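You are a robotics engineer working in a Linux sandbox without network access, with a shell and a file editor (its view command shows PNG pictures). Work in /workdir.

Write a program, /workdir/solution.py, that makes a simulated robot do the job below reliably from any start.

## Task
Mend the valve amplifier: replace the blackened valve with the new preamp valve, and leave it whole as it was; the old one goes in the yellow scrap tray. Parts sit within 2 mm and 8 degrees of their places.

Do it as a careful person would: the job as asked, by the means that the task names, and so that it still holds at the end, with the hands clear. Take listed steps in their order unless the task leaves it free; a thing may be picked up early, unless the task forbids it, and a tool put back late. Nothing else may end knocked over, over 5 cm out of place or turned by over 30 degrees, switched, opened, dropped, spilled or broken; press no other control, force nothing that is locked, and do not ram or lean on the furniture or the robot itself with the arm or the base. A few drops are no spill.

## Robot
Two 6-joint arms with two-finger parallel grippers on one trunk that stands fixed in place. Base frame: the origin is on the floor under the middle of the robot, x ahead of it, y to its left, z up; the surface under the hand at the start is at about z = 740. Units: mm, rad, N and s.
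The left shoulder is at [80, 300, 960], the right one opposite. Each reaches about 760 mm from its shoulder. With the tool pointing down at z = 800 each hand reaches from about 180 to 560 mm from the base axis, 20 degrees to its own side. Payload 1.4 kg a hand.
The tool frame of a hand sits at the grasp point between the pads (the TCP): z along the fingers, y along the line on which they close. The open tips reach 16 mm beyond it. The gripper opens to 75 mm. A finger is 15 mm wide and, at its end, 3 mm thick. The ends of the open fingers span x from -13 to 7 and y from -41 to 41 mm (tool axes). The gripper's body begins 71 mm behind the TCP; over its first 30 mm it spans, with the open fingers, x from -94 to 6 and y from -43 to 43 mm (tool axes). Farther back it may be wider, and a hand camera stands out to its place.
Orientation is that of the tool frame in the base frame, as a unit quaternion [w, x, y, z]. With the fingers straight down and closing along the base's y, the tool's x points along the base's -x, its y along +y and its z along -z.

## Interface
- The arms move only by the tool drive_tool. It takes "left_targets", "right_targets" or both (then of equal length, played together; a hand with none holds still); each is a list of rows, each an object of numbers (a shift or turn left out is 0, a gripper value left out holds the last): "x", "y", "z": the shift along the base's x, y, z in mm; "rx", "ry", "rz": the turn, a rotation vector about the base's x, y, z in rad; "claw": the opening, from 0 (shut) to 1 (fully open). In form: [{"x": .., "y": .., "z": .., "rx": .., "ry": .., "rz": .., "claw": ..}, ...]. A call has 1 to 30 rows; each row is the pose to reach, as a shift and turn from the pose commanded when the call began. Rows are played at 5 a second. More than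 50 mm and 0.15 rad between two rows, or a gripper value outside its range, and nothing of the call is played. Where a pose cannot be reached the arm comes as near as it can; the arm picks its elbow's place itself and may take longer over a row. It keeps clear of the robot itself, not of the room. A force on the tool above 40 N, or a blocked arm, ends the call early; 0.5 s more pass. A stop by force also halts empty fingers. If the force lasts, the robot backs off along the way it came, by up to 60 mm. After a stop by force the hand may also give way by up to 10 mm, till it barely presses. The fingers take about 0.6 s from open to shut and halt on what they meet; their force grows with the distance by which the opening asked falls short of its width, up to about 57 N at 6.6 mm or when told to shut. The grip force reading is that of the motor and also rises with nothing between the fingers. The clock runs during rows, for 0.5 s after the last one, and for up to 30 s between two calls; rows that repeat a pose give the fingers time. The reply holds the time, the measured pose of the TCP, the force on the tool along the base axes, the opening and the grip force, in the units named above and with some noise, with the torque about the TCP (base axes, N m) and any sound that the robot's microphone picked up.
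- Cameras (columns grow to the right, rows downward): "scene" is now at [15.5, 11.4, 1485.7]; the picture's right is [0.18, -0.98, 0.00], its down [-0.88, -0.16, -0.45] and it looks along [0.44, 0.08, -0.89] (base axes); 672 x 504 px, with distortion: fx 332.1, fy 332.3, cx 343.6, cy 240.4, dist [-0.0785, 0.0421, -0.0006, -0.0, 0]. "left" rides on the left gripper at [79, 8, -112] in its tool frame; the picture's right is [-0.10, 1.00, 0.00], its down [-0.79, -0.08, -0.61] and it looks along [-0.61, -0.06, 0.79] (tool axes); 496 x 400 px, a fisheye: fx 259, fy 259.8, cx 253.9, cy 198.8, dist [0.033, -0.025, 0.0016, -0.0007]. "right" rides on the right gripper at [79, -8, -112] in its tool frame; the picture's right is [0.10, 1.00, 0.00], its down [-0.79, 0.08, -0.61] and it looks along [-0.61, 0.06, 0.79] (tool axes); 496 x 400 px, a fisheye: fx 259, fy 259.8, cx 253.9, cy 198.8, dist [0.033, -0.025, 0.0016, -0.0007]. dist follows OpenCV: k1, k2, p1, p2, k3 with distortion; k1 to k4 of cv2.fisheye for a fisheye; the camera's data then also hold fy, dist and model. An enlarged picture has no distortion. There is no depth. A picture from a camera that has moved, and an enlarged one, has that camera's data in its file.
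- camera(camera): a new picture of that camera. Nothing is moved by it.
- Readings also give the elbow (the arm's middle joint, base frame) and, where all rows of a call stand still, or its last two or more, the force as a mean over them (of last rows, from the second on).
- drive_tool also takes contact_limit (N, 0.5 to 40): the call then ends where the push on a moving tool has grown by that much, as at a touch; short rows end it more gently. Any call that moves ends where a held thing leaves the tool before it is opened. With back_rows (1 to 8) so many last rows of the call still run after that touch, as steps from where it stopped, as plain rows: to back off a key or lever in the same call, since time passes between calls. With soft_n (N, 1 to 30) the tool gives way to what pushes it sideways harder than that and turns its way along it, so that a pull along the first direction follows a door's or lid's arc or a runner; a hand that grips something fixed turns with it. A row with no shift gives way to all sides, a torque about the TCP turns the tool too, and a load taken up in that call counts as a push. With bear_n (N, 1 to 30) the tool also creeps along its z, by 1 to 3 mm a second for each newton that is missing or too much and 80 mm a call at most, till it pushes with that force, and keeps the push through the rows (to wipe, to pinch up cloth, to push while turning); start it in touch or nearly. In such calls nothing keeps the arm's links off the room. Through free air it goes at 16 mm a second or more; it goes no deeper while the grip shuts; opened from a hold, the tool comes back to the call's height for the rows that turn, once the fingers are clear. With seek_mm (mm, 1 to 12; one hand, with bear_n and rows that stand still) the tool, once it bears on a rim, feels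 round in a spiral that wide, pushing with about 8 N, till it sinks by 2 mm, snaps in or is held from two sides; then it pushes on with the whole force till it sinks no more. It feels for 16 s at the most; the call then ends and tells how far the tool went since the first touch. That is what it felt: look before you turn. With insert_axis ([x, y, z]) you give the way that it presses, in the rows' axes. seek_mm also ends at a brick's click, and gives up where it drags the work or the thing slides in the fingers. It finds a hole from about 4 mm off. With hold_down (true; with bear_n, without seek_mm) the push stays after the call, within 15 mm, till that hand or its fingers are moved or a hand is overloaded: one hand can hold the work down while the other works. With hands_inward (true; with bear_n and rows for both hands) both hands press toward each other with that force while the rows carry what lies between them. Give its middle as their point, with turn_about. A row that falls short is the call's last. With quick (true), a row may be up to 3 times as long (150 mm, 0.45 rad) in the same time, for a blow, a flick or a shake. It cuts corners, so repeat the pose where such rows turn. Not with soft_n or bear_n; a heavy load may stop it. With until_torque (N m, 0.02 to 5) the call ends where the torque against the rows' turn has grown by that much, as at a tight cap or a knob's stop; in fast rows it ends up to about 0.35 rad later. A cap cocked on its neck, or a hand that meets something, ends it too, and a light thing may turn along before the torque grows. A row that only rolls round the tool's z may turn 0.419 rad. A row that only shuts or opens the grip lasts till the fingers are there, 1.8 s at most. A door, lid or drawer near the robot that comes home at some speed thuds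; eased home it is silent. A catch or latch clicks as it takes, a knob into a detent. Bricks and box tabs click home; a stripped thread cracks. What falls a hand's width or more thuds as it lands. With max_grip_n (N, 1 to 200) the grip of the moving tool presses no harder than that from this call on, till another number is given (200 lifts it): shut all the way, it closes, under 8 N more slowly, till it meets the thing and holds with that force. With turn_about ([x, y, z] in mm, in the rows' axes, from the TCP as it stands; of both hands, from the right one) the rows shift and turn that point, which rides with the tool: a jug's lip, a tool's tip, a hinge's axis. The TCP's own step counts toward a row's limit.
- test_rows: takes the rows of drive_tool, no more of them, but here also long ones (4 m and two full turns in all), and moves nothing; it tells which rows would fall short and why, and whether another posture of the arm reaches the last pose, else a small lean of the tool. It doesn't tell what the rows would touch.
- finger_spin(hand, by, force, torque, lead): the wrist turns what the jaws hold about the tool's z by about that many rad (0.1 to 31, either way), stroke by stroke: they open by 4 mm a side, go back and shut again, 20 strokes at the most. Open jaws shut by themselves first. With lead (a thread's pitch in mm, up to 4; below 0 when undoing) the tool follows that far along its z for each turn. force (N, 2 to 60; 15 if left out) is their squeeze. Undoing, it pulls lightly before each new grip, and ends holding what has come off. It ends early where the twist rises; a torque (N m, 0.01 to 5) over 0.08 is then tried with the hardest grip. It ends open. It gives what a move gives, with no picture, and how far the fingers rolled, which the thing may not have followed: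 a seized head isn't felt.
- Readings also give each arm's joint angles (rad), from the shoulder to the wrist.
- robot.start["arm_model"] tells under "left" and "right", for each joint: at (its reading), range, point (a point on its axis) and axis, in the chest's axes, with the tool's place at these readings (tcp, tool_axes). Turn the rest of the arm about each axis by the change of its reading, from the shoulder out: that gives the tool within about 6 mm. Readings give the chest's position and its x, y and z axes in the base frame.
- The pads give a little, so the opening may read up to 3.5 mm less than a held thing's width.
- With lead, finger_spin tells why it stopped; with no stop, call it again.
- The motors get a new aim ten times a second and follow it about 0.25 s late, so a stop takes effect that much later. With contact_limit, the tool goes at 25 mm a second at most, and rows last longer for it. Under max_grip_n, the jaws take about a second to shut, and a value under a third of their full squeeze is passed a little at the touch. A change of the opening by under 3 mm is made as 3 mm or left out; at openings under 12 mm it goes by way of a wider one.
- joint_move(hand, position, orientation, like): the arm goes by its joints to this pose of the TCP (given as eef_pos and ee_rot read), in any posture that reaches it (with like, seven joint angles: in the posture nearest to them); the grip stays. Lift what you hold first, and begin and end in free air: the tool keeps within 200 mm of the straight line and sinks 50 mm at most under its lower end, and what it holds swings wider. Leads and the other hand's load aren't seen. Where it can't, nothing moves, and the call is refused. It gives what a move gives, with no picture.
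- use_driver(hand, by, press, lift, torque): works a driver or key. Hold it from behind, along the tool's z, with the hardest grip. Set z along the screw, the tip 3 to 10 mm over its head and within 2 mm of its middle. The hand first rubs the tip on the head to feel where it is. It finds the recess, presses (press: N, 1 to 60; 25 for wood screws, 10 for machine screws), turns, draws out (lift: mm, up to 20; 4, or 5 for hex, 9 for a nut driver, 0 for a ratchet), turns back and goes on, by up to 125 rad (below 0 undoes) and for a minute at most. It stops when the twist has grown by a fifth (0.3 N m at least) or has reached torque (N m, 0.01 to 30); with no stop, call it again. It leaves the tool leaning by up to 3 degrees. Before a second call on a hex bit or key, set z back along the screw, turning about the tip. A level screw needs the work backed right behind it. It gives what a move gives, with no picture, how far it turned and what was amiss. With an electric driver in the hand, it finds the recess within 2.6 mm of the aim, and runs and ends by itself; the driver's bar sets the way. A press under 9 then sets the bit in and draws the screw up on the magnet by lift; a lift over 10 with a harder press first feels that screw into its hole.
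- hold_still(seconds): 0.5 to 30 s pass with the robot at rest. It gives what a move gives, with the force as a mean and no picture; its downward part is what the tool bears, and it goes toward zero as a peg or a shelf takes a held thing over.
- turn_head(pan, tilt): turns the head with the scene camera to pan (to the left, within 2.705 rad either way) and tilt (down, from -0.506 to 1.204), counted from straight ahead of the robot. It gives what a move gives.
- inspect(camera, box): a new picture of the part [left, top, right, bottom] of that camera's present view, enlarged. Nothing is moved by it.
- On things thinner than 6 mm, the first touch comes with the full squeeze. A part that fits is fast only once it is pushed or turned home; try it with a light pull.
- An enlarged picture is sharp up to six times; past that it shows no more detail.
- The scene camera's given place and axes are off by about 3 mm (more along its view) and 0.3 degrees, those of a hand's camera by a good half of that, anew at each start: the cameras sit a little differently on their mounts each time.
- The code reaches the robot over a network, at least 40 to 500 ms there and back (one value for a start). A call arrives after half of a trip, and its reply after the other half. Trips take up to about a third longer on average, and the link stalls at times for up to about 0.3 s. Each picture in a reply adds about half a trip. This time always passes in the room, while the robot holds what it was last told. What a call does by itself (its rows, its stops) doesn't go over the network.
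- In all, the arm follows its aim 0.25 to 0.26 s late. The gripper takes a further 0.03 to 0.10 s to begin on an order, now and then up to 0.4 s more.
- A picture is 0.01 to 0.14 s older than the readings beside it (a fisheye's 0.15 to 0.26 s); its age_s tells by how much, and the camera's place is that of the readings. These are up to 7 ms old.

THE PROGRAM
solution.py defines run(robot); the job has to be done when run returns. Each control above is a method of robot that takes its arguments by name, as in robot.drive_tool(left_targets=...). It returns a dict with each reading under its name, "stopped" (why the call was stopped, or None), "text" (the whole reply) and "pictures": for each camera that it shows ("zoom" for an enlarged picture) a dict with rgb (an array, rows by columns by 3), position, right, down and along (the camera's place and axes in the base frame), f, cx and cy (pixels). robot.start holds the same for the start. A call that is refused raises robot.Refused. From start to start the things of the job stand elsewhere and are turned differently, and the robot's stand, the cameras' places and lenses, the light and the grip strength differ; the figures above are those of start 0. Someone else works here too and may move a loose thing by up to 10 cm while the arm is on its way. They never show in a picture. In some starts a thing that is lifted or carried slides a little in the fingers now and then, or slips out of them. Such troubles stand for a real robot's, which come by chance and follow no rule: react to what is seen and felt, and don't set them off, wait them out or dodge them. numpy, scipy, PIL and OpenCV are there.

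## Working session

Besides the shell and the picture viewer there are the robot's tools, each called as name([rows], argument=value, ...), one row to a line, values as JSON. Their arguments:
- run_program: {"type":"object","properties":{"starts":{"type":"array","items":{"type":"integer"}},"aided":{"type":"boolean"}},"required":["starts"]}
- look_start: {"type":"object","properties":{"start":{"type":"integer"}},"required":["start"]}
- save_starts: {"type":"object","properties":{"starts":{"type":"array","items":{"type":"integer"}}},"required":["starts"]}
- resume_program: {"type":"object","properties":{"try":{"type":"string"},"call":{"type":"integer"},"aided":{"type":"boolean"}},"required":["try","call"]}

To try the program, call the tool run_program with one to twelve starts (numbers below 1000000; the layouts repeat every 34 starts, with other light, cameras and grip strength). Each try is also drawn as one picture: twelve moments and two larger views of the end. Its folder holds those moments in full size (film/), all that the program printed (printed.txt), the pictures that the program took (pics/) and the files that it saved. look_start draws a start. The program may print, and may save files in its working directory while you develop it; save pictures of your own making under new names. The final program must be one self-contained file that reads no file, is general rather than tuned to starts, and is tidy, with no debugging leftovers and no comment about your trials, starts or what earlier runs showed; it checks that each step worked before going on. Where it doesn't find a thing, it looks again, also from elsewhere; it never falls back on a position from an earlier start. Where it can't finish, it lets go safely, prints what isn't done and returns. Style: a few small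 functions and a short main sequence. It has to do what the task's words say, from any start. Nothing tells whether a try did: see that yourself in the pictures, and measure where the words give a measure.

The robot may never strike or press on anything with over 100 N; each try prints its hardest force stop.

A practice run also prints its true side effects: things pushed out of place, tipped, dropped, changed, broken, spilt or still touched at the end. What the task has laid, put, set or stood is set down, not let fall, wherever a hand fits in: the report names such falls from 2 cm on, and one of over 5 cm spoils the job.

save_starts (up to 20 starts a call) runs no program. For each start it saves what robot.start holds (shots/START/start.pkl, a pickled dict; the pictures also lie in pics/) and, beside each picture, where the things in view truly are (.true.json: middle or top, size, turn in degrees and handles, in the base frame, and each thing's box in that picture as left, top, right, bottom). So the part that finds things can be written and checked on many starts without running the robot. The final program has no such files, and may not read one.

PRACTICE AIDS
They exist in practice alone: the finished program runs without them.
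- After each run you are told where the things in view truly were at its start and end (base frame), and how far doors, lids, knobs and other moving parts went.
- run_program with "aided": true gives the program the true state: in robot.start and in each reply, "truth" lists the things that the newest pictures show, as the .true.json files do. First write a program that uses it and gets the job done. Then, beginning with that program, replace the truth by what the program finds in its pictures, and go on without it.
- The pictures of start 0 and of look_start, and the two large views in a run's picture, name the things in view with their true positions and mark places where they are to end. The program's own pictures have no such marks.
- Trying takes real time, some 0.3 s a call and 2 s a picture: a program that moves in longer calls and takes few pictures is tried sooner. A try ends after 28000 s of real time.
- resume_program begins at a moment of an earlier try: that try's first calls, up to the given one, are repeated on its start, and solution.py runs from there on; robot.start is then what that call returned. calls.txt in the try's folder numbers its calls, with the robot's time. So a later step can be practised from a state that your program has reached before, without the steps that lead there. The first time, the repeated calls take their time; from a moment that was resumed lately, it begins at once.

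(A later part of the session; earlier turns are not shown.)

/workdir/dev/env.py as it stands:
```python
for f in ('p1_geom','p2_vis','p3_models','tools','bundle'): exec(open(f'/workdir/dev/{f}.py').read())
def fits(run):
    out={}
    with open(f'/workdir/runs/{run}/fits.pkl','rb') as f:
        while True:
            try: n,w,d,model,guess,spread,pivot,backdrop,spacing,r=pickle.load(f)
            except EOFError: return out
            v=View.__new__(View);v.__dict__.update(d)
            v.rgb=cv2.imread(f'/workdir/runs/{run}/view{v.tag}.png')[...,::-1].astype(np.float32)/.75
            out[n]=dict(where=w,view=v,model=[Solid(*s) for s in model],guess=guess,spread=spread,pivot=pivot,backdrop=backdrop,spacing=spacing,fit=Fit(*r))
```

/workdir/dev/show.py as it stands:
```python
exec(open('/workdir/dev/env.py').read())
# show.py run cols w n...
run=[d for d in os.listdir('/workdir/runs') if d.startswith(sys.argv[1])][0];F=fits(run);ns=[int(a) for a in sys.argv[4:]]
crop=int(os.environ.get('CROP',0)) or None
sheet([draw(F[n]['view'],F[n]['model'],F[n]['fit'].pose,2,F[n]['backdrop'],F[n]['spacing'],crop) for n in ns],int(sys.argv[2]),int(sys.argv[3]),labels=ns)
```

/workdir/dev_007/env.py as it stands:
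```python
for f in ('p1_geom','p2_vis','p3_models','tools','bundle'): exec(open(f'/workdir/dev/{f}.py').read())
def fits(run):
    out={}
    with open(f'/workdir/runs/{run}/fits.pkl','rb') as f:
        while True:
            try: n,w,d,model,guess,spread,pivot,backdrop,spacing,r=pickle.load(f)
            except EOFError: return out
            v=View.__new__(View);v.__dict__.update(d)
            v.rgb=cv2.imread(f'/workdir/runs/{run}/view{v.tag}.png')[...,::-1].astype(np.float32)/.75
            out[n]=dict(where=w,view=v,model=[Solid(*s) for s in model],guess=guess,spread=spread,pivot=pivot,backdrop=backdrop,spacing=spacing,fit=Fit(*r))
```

View /workdir/pics/a.png

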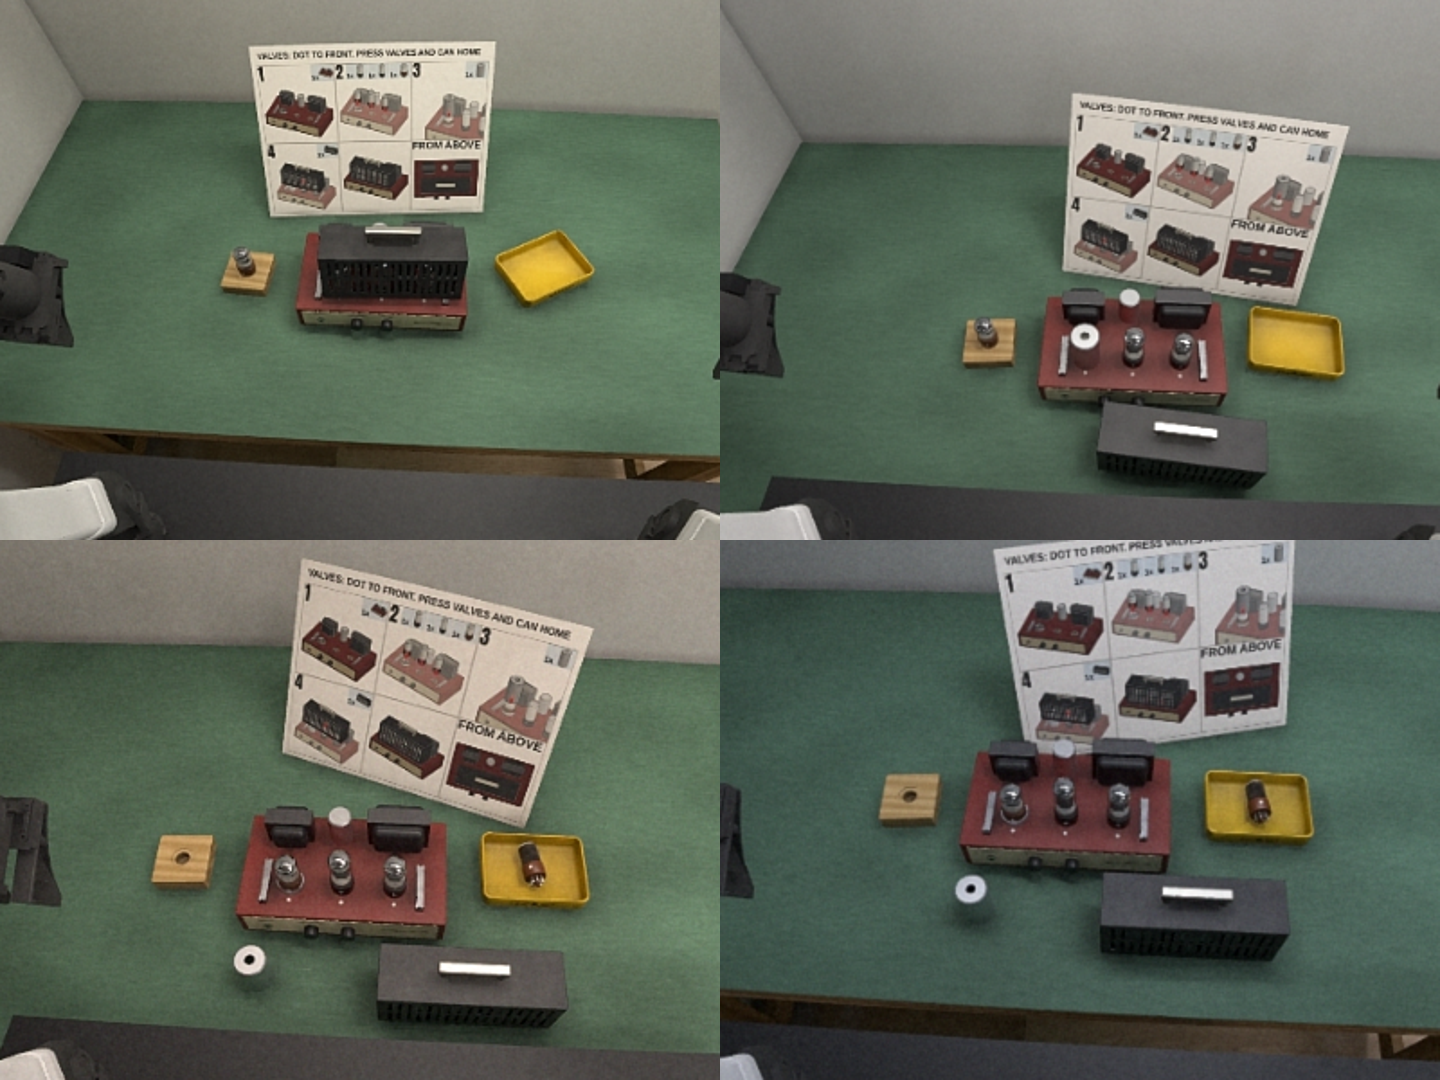

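```bash
cd /workdir && grep "fit.*see<take<can_on" runs/013_start[14]/printed.txt | grep -v anchor| cut -c1-200; CROP=25 python3 dev/show.py 013_start4 3 450 37 40 35; cp pics/a.png pics/b.png
```

```text
runs/013_start1/printed.txt:   fit37 see<take<can_on pose [263.3 180.2 739.8   0.    0.1 -70. ] d [-0.2 -7.7 -4.1  0.1  0.1  0.1] share 0.57 n 24
runs/013_start1/printed.txt:   fit40 see<take<can_on pose [263.7 180.8 741.2   0.   -0.2 -70.1] d [ 0.2 -7.1 -2.7 -0.1 -0.1  0. ] share 0.51 n 21
runs/013_start1/printed.txt:   fit43 see<take<can_on pose [263.4 179.9 739.8   0.1  -0.  -69.8] d [-0.  -7.9 -4.   0.1 -0.1  0.3] share 0.60 n 25
runs/013_start4/printed.txt:   fit37 see<take<can_on pose [359.8 182.9 735.    0.1   0.1 -70.4] d [-0.5 -7.8 -3.1  0.1  0.  -0. ] share 0.38 n 16
runs/013_start4/printed.txt:   fit40 see<take<can_on pose [360.3 184.1 736.5   0.1  -0.2 -70.6] d [-0.  -6.5 -1.6 -0.  -0.2 -0.2] share 0.41 n 17
runs/013_start4/printed.txt:   fit43 see<take<can_on pose [360.1 183.5 736.2  -0.   -0.2 -70.5] d [-0.2 -7.1 -2.  -0.1 -0.1 -0.1] share 0.39 n 16
```

View /workdir/pics/a.png

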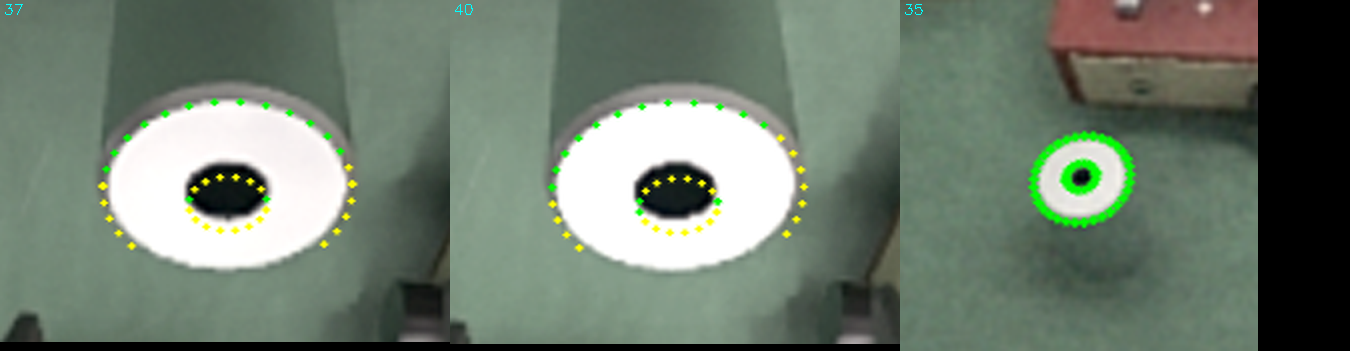

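```bash
cd /workdir && cat build.sh resume.sh lg.sh && wc -l dev/p*.py && cat dev/p1_geom.py dev/p2_vis.py
```

```text
#!/bin/bash
cd /workdir/dev; cat p1_geom.py p2_vis.py p3_models.py p4_arm.py p5_job.py $@ > ../solution.py; python3 -m py_compile ../solution.py && rm -rf ../__pycache__
#!/bin/bash
# resume.sh run step [extra parts]
cd /workdir; read n c s <<< "$(grep "^$2 " runs/$1/states.txt | head -n 1)"
echo "RESUME = ('$n', $c, '$s')" > dev/t_tmp.py; shift; shift; ./build.sh pz_debug.py t_tmp.py $@; echo call $c
#!/bin/bash
# lg.sh run from-step to-step : compact log
f=/workdir/runs/$(ls /workdir/runs | grep "^$1")/printed.txt
awk -v a="===== $2" -v b="===== $3" 'index($0,a)==1{p=1} (length(b)>6 && index($0,b)==1){p=0} p' $f | sed -E 's/ stops so far.*//; s/<(cage_off|can_off|scrap_old_valve|fit_new_valve|can_on|cage_on)//; s/^(#[0-9]+) [0-9.]+ /\1 /; s/\[ +/[/g; s/ +/ /g; s/(cmd \[[^ ]+ [^ ]+ [^ ]+) [^]]*\]/\1]/; s/(short \[[^ ]+ [^ ]+ [^ ]+) [^]]*\]/\1]/; s/ pose / /; s/ tool / /'
   51 dev/p1_geom.py
  234 dev/p2_vis.py
   46 dev/p3_models.py
  115 dev/p4_arm.py
  288 dev/p5_job.py
   12 dev/plot.py
  101 dev/pz_debug.py
  847 total
from collections import namedtuple

import cv2
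import numpy as np
from scipy.ndimage import gaussian_filter1d, map_coordinates, maximum_filter1d
from scipy.spatial.transform import Rotation

X, Y, Z = np.eye(3)
DEG = np.pi / 180


# ---------------------------------------------------------------- poses (4 x 4, mm)

def unit(v):
    return v / (np.linalg.norm(v, axis=-1, keepdims=True) + 1e-12)


def pose(position=(0, 0, 0), turn=(0, 0, 0)):
    T = np.eye(4)
    T[:3, :3] = Rotation.from_rotvec(turn).as_matrix()
    T[:3, 3] = position
    return T


def shift(x=0, y=0, z=0):
    return pose((x, y, z))


def spin(axis, degrees):
    return pose(turn=axis * degrees * DEG)


def apply(T, points):
    return np.asarray(points, float) @ T[:3, :3].T + T[:3, 3]


def gap(A, B):
    """Shift and rotation vector that lead from pose A to pose B."""
    return np.r_[B[:3, 3] - A[:3, 3], Rotation.from_matrix(B[:3, :3] @ A[:3, :3].T).as_rotvec()]


def moved(T, step, pivot=None):
    pivot = T[:3, 3] if pivot is None else pivot
    return pose(pivot + step[:3], step[3:]) @ pose(-pivot) @ T


def heading_of(T):
    return np.arctan2(T[1, 0], T[0, 0]) / DEG


inv = np.linalg.inv


# ---------------------------------------------------------------- pictures and model fitting

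class View:
    """A picture, colour-balanced on the green mat, with its camera model."""

    def __init__(self, picture, gain=None):
        rgb = picture["rgb"].astype(np.float32)
        if gain is None:
            r, g, b = rgb.reshape(-1, 3).T
            mat = (g > 1.08 * r) & (g > b) & (g > 45)
            gain = COLOUR["mat"] / np.median(rgb.reshape(-1, 3)[mat], axis=0) if mat.sum() > 500 else np.ones(3)
        self.gain, self.rgb = gain, (rgb * gain).astype(np.float32)
        self.size = np.array(rgb.shape[1::-1])
        self.eye = np.array(picture["position"], float)
        self.axes = Rotation.from_matrix(np.transpose([picture[k] for k in ("right", "down", "along")])).as_matrix()
        self.f = np.array([picture["f"], picture.get("fy", picture["f"])])
        self.centre = np.array([picture["cx"], picture["cy"]])
        self.dist = np.array(picture.get("dist", np.zeros(5)), float)
        self.fisheye = picture.get("model") == "fisheye"

    def shift_by(self, T):
        self.eye, self.axes = apply(T, self.eye), T[:3, :3] @ self.axes

    def project(self, points):
        x, y, z = np.moveaxis((np.asarray(points, float) - self.eye) @ self.axes, -1, 0)
        k = self.dist
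        if self.fisheye:
            r = np.hypot(x, y) + 1e-9
            angle = np.arctan2(r, z)
            scale = angle * np.polyval([*k[::-1], 1], angle ** 2) / r
            return np.stack([x * scale, y * scale], -1) * self.f + self.centre
        x, y = x / np.maximum(z, 1), y / np.maximum(z, 1)
        r = x * x + y * y
        scale = np.polyval([k[4], k[1], k[0], 1], r) + 2 * k[2] * y + 2 * k[3] * x
        return np.stack([x * scale + k[3] * r, y * scale + k[2] * r], -1) * self.f + self.centre

    def inside(self, pixels, margin=3):
        return ((pixels > margin) & (pixels < self.size - 1 - margin)).all(-1)

    def colours(self, pixels):
        return np.stack([map_coordinates(self.rgb[..., c], [pixels[..., 1], pixels[..., 0]], order=1, mode="nearest")
                         for c in range(3)], -1)


class Solid(namedtuple("Solid", "frame half colour circular rounding traced")):
    """A box or cylinder of a model. One that is not traced only hides or backs the others."""

    def distance(self, eye, rays, shrink):
        """How far along each ray the solid begins (inf for a miss)."""
        eye, rays = apply(inv(self.frame), eye), rays @ self.frame[:3, :3]
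        half = np.maximum(self.half - shrink, 0.01)
        with np.errstate(all="ignore"):
            a, b = (-half - eye) / rays, (half - eye) / rays
            near, far = np.minimum(a, b).max(-1), np.maximum(a, b).min(-1)
            if self.circular:
                flat = (rays[:, :2] ** 2).sum(-1)
                mid = -rays[:, :2] @ eye[:2] / flat
                chord = np.sqrt(mid ** 2 - (eye[:2] @ eye[:2] - half[0] ** 2) / flat)
                near, far = np.maximum(near, mid - chord), np.minimum(far, mid + chord)
            return np.where((near <= far) & (near > 0), near, np.inf)

    def outline(self, eye, spacing):
        """Points of the outline as seen from the eye, with the directions along it and out of it."""
        half, turn = np.maximum(self.half - self.rounding, 0.01), self.frame[:3, :3]

        def line(middle, axis, reach):
            count = int(2 * reach / spacing)
            return middle + np.outer((np.arange(count) - (count - 1) / 2) * spacing, axis), np.tile(axis, (count, 1))

        if self.circular:
            angles = np.linspace(0, 2 * np.pi, max(16, int(2 * np.pi * self.half[0] / spacing)), endpoint=False)
            radial = np.stack([np.cos(angles), np.sin(angles), 0 * angles], -1)
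            lines = [(half[0] * radial + end * half[2] * Z, np.cross(Z, radial)) for end in (-1, 1)]
            toward = apply(inv(self.frame), eye) * (1, 1, 0)
            angle = np.arccos(half[0] / max(half[0], np.linalg.norm(toward)))
            lines += [line(apply(pose(turn=side * angle * Z), unit(toward) * half[0]), Z, half[2]) for side in (-1, 1)]
        else:
            lines = [line((a * u + b * v) * half, w, w @ half - 1)
                     for u, v, w in ((X, Y, Z), (Y, Z, X), (Z, X, Y)) for a in (-1, 1) for b in (-1, 1)]
        spokes, along = (np.vstack(part) @ turn.T for part in zip(*lines))
        points = spokes + self.frame[:3, 3]
        out = unit(np.cross(along, points - eye))
        out *= np.sign((out * spokes).sum(-1))[:, None]
        keep = np.isinf(self.distance(eye, unit(points + 0.005 * out - eye), self.rounding))
        return (points + self.rounding * out)[keep], along[keep], out[keep]


def box(xs, ys, zs, colour, rounding=0.0, traced=True, circular=False):
    spans = np.array([xs, ys, zs], float)
    return Solid(pose(spans.mean(1)), np.ptp(spans, axis=1) / 2, COLOUR[colour], circular, rounding, traced)


def cylinder(x, y, radius, zs, colour, **options):
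    return box((x - radius, x + radius), (y - radius, y + radius), zs, colour, circular=True, **options)


def placed(model, T, **changes):
    return [solid._replace(frame=T @ solid.frame, **changes) for solid in model]


Edges = namedtuple("Edges", "points pixels normals inner outer")
Fit = namedtuple("Fit", "pose share count")


def visible_edges(view, model, T, backdrop, spacing):
    """The model's outline points that lie in view, with the colours expected on their two sides."""
    eye = apply(inv(T), view.eye)
    traced = [i for i, solid in enumerate(model) if solid.traced]
    outlines = [model[i].outline(eye, spacing) for i in traced]
    owner = np.repeat(traced, [len(o[0]) for o in outlines])
    points, along, out = (np.vstack(part) for part in zip(*outlines))
    depth = np.linalg.norm(points - eye, axis=1)
    margin = out * depth[:, None] * 1.5 / view.f[0]
    inside, outside = (np.array([solid.distance(eye, unit(points + side * margin - eye), 0.3 * solid.rounding)
                                 for solid in model]) for side in (-1, 1))
    inside[owner, np.arange(len(owner))] = outside[owner, np.arange(len(owner))] = np.inf
    palette = np.array([solid.colour for solid in model])
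    inner = palette[owner]
    outer = np.where(np.isinf(outside.min(0))[:, None], COLOUR[backdrop], palette[outside.argmin(0)])
    points, along, out = apply(T, points), along @ T[:3, :3].T, out @ T[:3, :3].T
    pixels = view.project(points)
    normals = unit(view.project(points + 0.1 * along) - pixels)[:, ::-1] * (1, -1)
    normals *= np.sign(((view.project(points + 0.1 * out) - pixels) * normals).sum(1))[:, None]
    keep = np.minimum(inside.min(0), outside.min(0)) > depth * (1 - 5 / view.f[0])
    keep &= (np.abs(inner - outer).max(1) > 12) & view.inside(pixels) & ((points - view.eye) @ view.axes[:, 2] > 10)
    return Edges(*(part[keep] for part in (points, pixels, normals, inner, outer)))


def edge_strength(view, edges, offsets, span):
    """How much the picture looks like each edge's colour step, at these offsets along its normal (1 = fully)."""
    inner, outer = edges.inner, edges.outer
    shading = 0.1 * (inner[:, :, None] * inner[:, None] + outer[:, :, None] * outer[:, None]) + 150 * np.eye(3)
    channel = np.linalg.solve(shading, (outer - inner)[..., None])[..., 0]
    channel /= (channel * (outer - inner)).sum(1, keepdims=True)
    pixels = edges.pixels[:, None] + edges.normals[:, None] * offsets[:, None]
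    tangent = edges.normals[:, None, ::-1] * (1, -1)
    rgb = np.mean([view.colours(pixels + k * tangent) for k in (-1, 0, 1)], 0)
    per_pixel = 1 / (offsets[1] - offsets[0])
    slope = gaussian_filter1d((rgb * channel[:, None]).sum(-1), per_pixel, order=1) * per_pixel
    light = (gaussian_filter1d(rgb.mean(-1), span * per_pixel) + 20) / ((inner + outer).mean(1, keepdims=True) / 2 + 20)
    return 4 * slope / np.maximum(light, 0.3) * view.inside(pixels, 1)


def search(strength, slopes, tries=1200):
    """The step (in units of the spread) that lays most of the outline on edges; slopes are pixels per unit."""
    random, reach = np.random.default_rng(0), strength.shape[1] // 2
    mean, root = np.zeros(slopes.shape[1]), np.eye(slopes.shape[1])
    for _ in range(9):
        blur = max(0.6, 0.2 * np.median(np.linalg.norm(slopes @ root, axis=1)))
        score = gaussian_filter1d(maximum_filter1d(np.clip(strength - 0.1, 0, 0.5), 2 * int(blur) + 1), blur)
        steps = mean + random.standard_normal((tries, len(mean))) @ root.T
        columns = np.clip(np.rint(steps @ slopes.T + reach).astype(int), 0, 2 * reach)
        total = score[np.arange(len(score)), columns].mean(1) - 0.002 * (steps ** 2).sum(1)
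        best = steps[np.argsort(-total)[:tries // 20]]
        mean = best.mean(0)
        root = np.linalg.cholesky(np.atleast_2d(np.cov(best.T)) + 0.1 * root @ root.T)
    return mean


def nearest_edges(view, edges, reach):
    """Offset in pixels of the edge next to each outline point, and a weight for it."""
    offsets = np.arange(-reach - 3, reach + 3.1, 0.5)
    strength = edge_strength(view, edges, offsets, 20)
    peak = (strength * np.exp(-0.5 * (offsets / reach) ** 2))[:, 3:-3].argmax(1) + 3
    rows = np.arange(len(peak))
    for _ in range(2):
        peak += np.argmax([strength[rows, peak + k] for k in (-1, 0, 1)], 0) - 1
    a, b, c = (strength[rows, peak + k] for k in (-1, 0, 1))
    found = offsets[peak] + 0.25 * (c - a) / np.maximum(2 * b - a - c, 1e-6)
    return found, np.clip((b - 0.12) / 0.3, 0, 1) * (b >= np.maximum(a, c))


def fit(view, model, guess, spread, pivot=None, backdrop="mat", spacing=4.0):
    """Pose of the model in the picture. Spread: how far the guess may be off, in mm and degrees about the pivot."""
    pivot = guess[:3, 3] if pivot is None else pivot
    basis = (np.diag(spread) if np.ndim(spread) == 1 else np.array(spread)) * [1, 1, 1, DEG, DEG, DEG]
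    basis = basis[basis.any(1)]
    step = np.zeros(len(basis))
    for reach in (0, 5, 3, 2):
        T = moved(guess, step @ basis, pivot)
        edges = visible_edges(view, model, T, backdrop, spacing)
        if len(edges.points) < 12:
            return Fit(guess, 0.0, 0)
        nudges = [moved(guess, (step + 0.01 * e) @ basis, pivot) @ inv(T) for e in np.eye(len(basis))]
        slopes = np.transpose([((view.project(apply(N, edges.points)) - edges.pixels) * edges.normals).sum(1) / 0.01
                               for N in nudges])
        if not reach:
            wide = int(np.clip(2.5 * np.percentile(np.linalg.norm(slopes, axis=1), 80), 8, 120))
            step = search(edge_strength(view, edges, np.arange(-wide, wide + 1.0), 3), slopes)
            continue
        found, trust = nearest_edges(view, edges, reach)
        change = np.zeros(len(basis))
        for scale in np.geomspace(reach, 0.2 * reach + 0.3, 6):
            weight = trust / (1 + ((found - slopes @ change) / scale) ** 2) ** 2
            weighted = slopes.T * weight
            change = np.linalg.solve(weighted @ slopes + np.eye(len(basis)), weighted @ found - step)
        step = step + change
    agrees = (trust > 0.2) & (np.abs(found - slopes @ change) < 1.2)
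    return Fit(moved(guess, step @ basis, pivot), agrees.mean(), agrees.sum())


def likeness(view, colour):
    """Picture of how nearly each pixel has this colour, whatever the shade."""
    def features(rgb):
        r, g, b = np.moveaxis(np.log(rgb + 12), -1, 0)
        return np.stack([(r - g) / 0.13, (g - b) / 0.15, (r + g + b) / 1.6], -1)

    seen = features(cv2.GaussianBlur(view.rgb, (0, 0), 0.7))
    odds = lambda c: 1 / (1 + ((seen - features(c)) ** 2).sum(-1)) ** 2
    return odds(colour) / sum(odds(c) for c in COLOUR.values())


def find(view, model, middle, reach, turns=(0,), spread=(5, 5, 2, 0, 0, 5), spacing=4.0):
    """The best fit of the model anywhere within reach (x, y) of the middle pose, at any of these turns."""
    grid = np.mgrid[-reach[0]:reach[0] + 1:5, -reach[1]:reach[1] + 1:5, 0:1].reshape(3, -1).T
    maps, candidates = {}, []
    for turn in turns:
        T = spin(Z, turn) @ pose(-middle[:3, 3]) @ middle
        T[:3, 3] = middle[:3, 3]
        edges = visible_edges(view, model, T, "mat", 2 * spacing)
        score = np.zeros(len(grid))
        for point, pixel, normal, inner, outer in zip(*edges):
            at, sides = view.project(point + grid), []
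            width = max(1.5, 3 * view.f[0] / np.linalg.norm(point - view.eye))
            for colour, side in ((inner, -width), (outer, width)):
                if tuple(colour) not in maps:
                    maps[tuple(colour)] = likeness(view, colour)
                sides.append(map_coordinates(maps[tuple(colour)], (at + side * normal).T[::-1], order=0))
            score += np.sqrt(sides[0] * sides[1]) / len(edges.points)
        candidates.append((score.max(), pose(grid[score.argmax()]) @ T))
    candidates.sort(key=lambda candidate: -candidate[0])
    return max((fit(view, model, T, spread, spacing=spacing) for _, T in candidates[:3]), key=lambda f: f.count)
```

```bash
cd /workdir && cat dev/p3_models.py dev/p4_arm.py
```

```text
# ---------------------------------------------------------------- the things of the job
# Each model has its origin in the middle of its foot, x away from its front, z up. The amplifier's origin is on
# its deck under the middle valve; a valve's is under its base, where the pins begin.

COLOUR = {name: np.array(rgb, float) for name, rgb in dict(
    mat=(78, 100, 82), red=(112, 58, 56), cream=(105, 102, 80), black=(42, 42, 42), grey=(66, 64, 64),
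    steel=(135, 133, 130), white=(185, 185, 180), wood=(165, 128, 82), yellow=(185, 148, 45), brown=(62, 34, 18),
    glass=(80, 74, 72), soot=(52, 47, 43), mica=(110, 108, 102), tin=(88, 100, 88)).items()}

CHASSIS = [box((-49.5, 110), (-140, 140), (-56, 0), "red", rounding=2.5),
           box((-51.5, -49.5), (-129.5, 129.5), (-45.2, -6), "cream"),
           *(box((-64, -50), (y - 10, y + 10), (-40, -20), "black", traced=False) for y in (-10, 40)),
           box((66.5, 89.5), (46, 110), (0, 46), "grey"), box((57, 99), (55, 103), (0, 42), "grey", traced=False),
           box((66.5, 89.5), (-114, -30), (0, 58), "grey"), box((57, 99), (-106, -38), (0, 54), "grey", traced=False),
           cylinder(78, 8, 16, (0, 48), "red", traced=False), cylinder(78, 8, 16, (49.9, 50), "white")]
DECK = [*(cylinder(-25.3, y, 2.5, (0.2, 0.3), "white") for y in (-70, 0, 70)),
        *(box((-33, 33), (y - 6, y + 6), (0, 11), "steel", traced=False) for y in (-104, 104)),
        cylinder(0, 0, 16, (0, 76), "glass", traced=False), cylinder(0, -70, 16, (0, 68), "glass", traced=False)]
COLLAR = [cylinder(0, 70, 18.1, (8.9, 9), "white")]
CAGE = [box((-35.5, 35.5), (-111.8, 111.8), (0, 92), "black"), box((-7, 7), (-42, 42), (108, 118), "steel", rounding=2.5)]
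CAN = [cylinder(0, 0, 21.15, (-0.7, 63.6), "tin"), cylinder(0, 0, 21.15, (63.7, 63.8), "white"),
       cylinder(0, 0, 18.5, (63.8, 65.6), "white", traced=False), cylinder(0, 0, 6.6, (65.6, 65.65), "black")]
STAND = [box((-40, 40), (-40, 40), (0, 24), "wood", rounding=3)]
TRAY = [box((-55, 55), (-75, 75), (0, 30), "yellow", rounding=8)]
VALVE = [cylinder(0, 0, 15.7, (0, 19.5), "brown"), cylinder(0, 0, 14, (19.5, 19.6), "soot", traced=False),
         *placed([cylinder(0, 0, 2.55, (15.7, 15.8), "white")], shift(z=10.5) @ spin(Y, -90)),
         *(cylinder(0, 0, 13, (z - 0.1, z), "mica") for z in (25.9, 42.9)),
         box((-6, 6), (-8, 8), (25.9, 42.7), "soot", traced=False), cylinder(0, 0, 13.5, (49, 55), "black", traced=False)]
SOOTY_VALVE = [cylinder(0, 0, 15, (0, 57), "soot", traced=False)]
SOCKET = shift(y=70)
IN_STAND = shift(z=22)
DECK_HEIGHT = 62


def gripper(width):
    """The hand in its own frame, as far as it hides things from its camera."""
    fingers = [box((x, 7), (side * width / 2, side * (width / 2 + thick)), zs, "black", traced=False) for side in (-1, 1)
               for x, thick, zs in ((-13, 4, (-5, 16)), (-30, 8, (-35, -5)), (-70, 12, (-71, -35)))]
    return [*fingers, box((-94, 8), (-50, 50), (-140, -69), "black", traced=False)]


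def grip(height, heading, lean):
    """Tool pose that takes an upright thing at this height, the fingers leaning toward the heading."""
    return shift(z=height) @ spin(Z, heading) @ spin(Y, 180 - lean)


# ---------------------------------------------------------------- the arms

class Trouble(Exception):
    """A step did not work."""


class Arm:
    """One arm. Its readings are off by some mm and degrees; `error` is that offset, as last seen by its camera."""
    MOST_DOUBT = np.array([7, 7, 7, 3, 3, 3.0])

    def __init__(self, robot, side):
        self.robot, self.side = robot, side
        self.error, self.doubt = np.zeros(6), self.MOST_DOUBT
        self.gain = View(robot.start["pictures"][side]).gain
        self.part = self.held = self.wide = None
        self.snapped = False
        self.note(robot.start)

    def note(self, reply):
        turn = Rotation.from_quat(np.roll(reply[self.side + "_ee_rot"], -1)).as_rotvec()
        self.read = pose(reply[self.side + "_eef_pos"], turn)
        self.push, self.width = reply[self.side + "_force"][2], reply[self.side + "_grip_width"]
        self.snapped |= "snap" in reply["text"]
        self.reply = reply

    @property
    def tool(self):
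        return moved(self.read, self.error)

    @property
    def load(self):
        """Pose of the held part."""
        return self.tool @ self.held

    def drive(self, step, count=1, rest=1, opening=None, **options):
        """Shift and turn the commanded pose by this step in so many rows, then stand still for some more."""
        shares = np.minimum(np.arange(1, count + rest + 1) / count, 1)
        rows = [dict(zip(("x", "y", "z", "rx", "ry", "rz"), map(float, share * step))) for share in shares]
        if opening is not None:
            rows = [dict(row, claw=min(1.0, opening / 75)) for row in rows]
        reply = self.robot.drive_tool(**{self.side + "_targets": rows}, **options)
        self.note(reply)
        if self.part and self.width < 0.6 * self.part.width:
            name, self.part = self.part.name, None
            raise Trouble(f"the {name} slipped out of the {self.side} hand")
        if reply["stopped"]:
            raise Trouble(f"the {self.side} arm was stopped: {reply['stopped']}")

    def move(self, target, pace=25, opening=None):
        """Straight to the target, by about `pace` mm a row."""
        step = gap(self.read, moved(target, -self.error))
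        length, angle = np.linalg.norm(step[:3]), np.linalg.norm(step[3:])
        self.doubt = np.minimum(self.doubt + (length / 500 + angle / 2) * self.MOST_DOUBT, self.MOST_DOUBT)
        self.drive(step, int(np.clip(np.ceil(max(length / pace, angle / 0.09)), 1, 28)), opening=opening)

    def settle(self, target, within, pace=10):
        """Move, then work off what friction and sag leave of the way."""
        for tries in range(7):
            miss = gap(self.tool, target)
            length = np.linalg.norm(miss[:3])
            if length < within and np.linalg.norm(miss[3:]) < within * DEG:
                break
            if tries > 1 and length > 12:
                raise Trouble(f"the {self.side} hand does not get where it should")
            self.move(target, pace)

    def rise(self, height):
        if self.tool[2, 3] < height - 10:
            self.move(shift(z=height - self.tool[2, 3]) @ self.tool, 12)

    def travel(self, target, height, opening=None):
        """Up to a safe height, across, and down to the target."""
        over = shift(z=max(0, height - target[2, 3])) @ target
        self.rise(height)
        self.move(over, opening=opening)
        if target[2, 3] < height - 1:
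            self.settle(over, 8)
            self.move(target, 15)

    def set_opening(self, opening, **options):
        self.drive(np.zeros(6), 3, opening=opening, **options)

    def look(self, at=None, size=0):
        """A picture of the hand camera, placed by the known error; enlarged about a point if one is given."""
        if at is None:
            view = self.wide = View(self.robot.camera(camera=self.side)["pictures"][self.side], self.gain)
        else:
            view = enlarged(self.robot, self.side, self.wide, at, size)
        view.shift_by(self.tool @ inv(self.read))
        return view

    def in_the_way(self, T):
        """The hand and its load as solids in the frame T."""
        load = placed(self.part.model, self.held, traced=False) if self.part else []
        return placed(gripper(self.width) + load, inv(T) @ self.tool)

    def anchor(self, view, model, known):
        """Learn the error from a thing whose true pose is known."""
        found = fit(view, model + self.in_the_way(known), known, self.doubt, self.tool[:3, 3])
        if found.count < 70 or found.share < 0.55:
            return False
        view.shift_by(known @ inv(found.pose))
        self.error = gap(self.read, known @ inv(found.pose) @ self.tool)
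        self.doubt = 0.3 * self.MOST_DOUBT
        return True


def enlarged(robot, camera, wide, at, size):
    """A new, enlarged picture of the region of this size (mm) about a point; `wide` is the camera's whole view."""
    half = 0.5 * size * wide.f[0] / np.linalg.norm(at - wide.eye) * wide.size / wide.size[0]
    middle = np.clip(wide.project(at), half, wide.size - half)
    reply = robot.inspect(camera=camera, box=[int(v) for v in (*(middle - half), *(middle + half))])
    return View(reply["pictures"]["zoom"], wide.gain)
```

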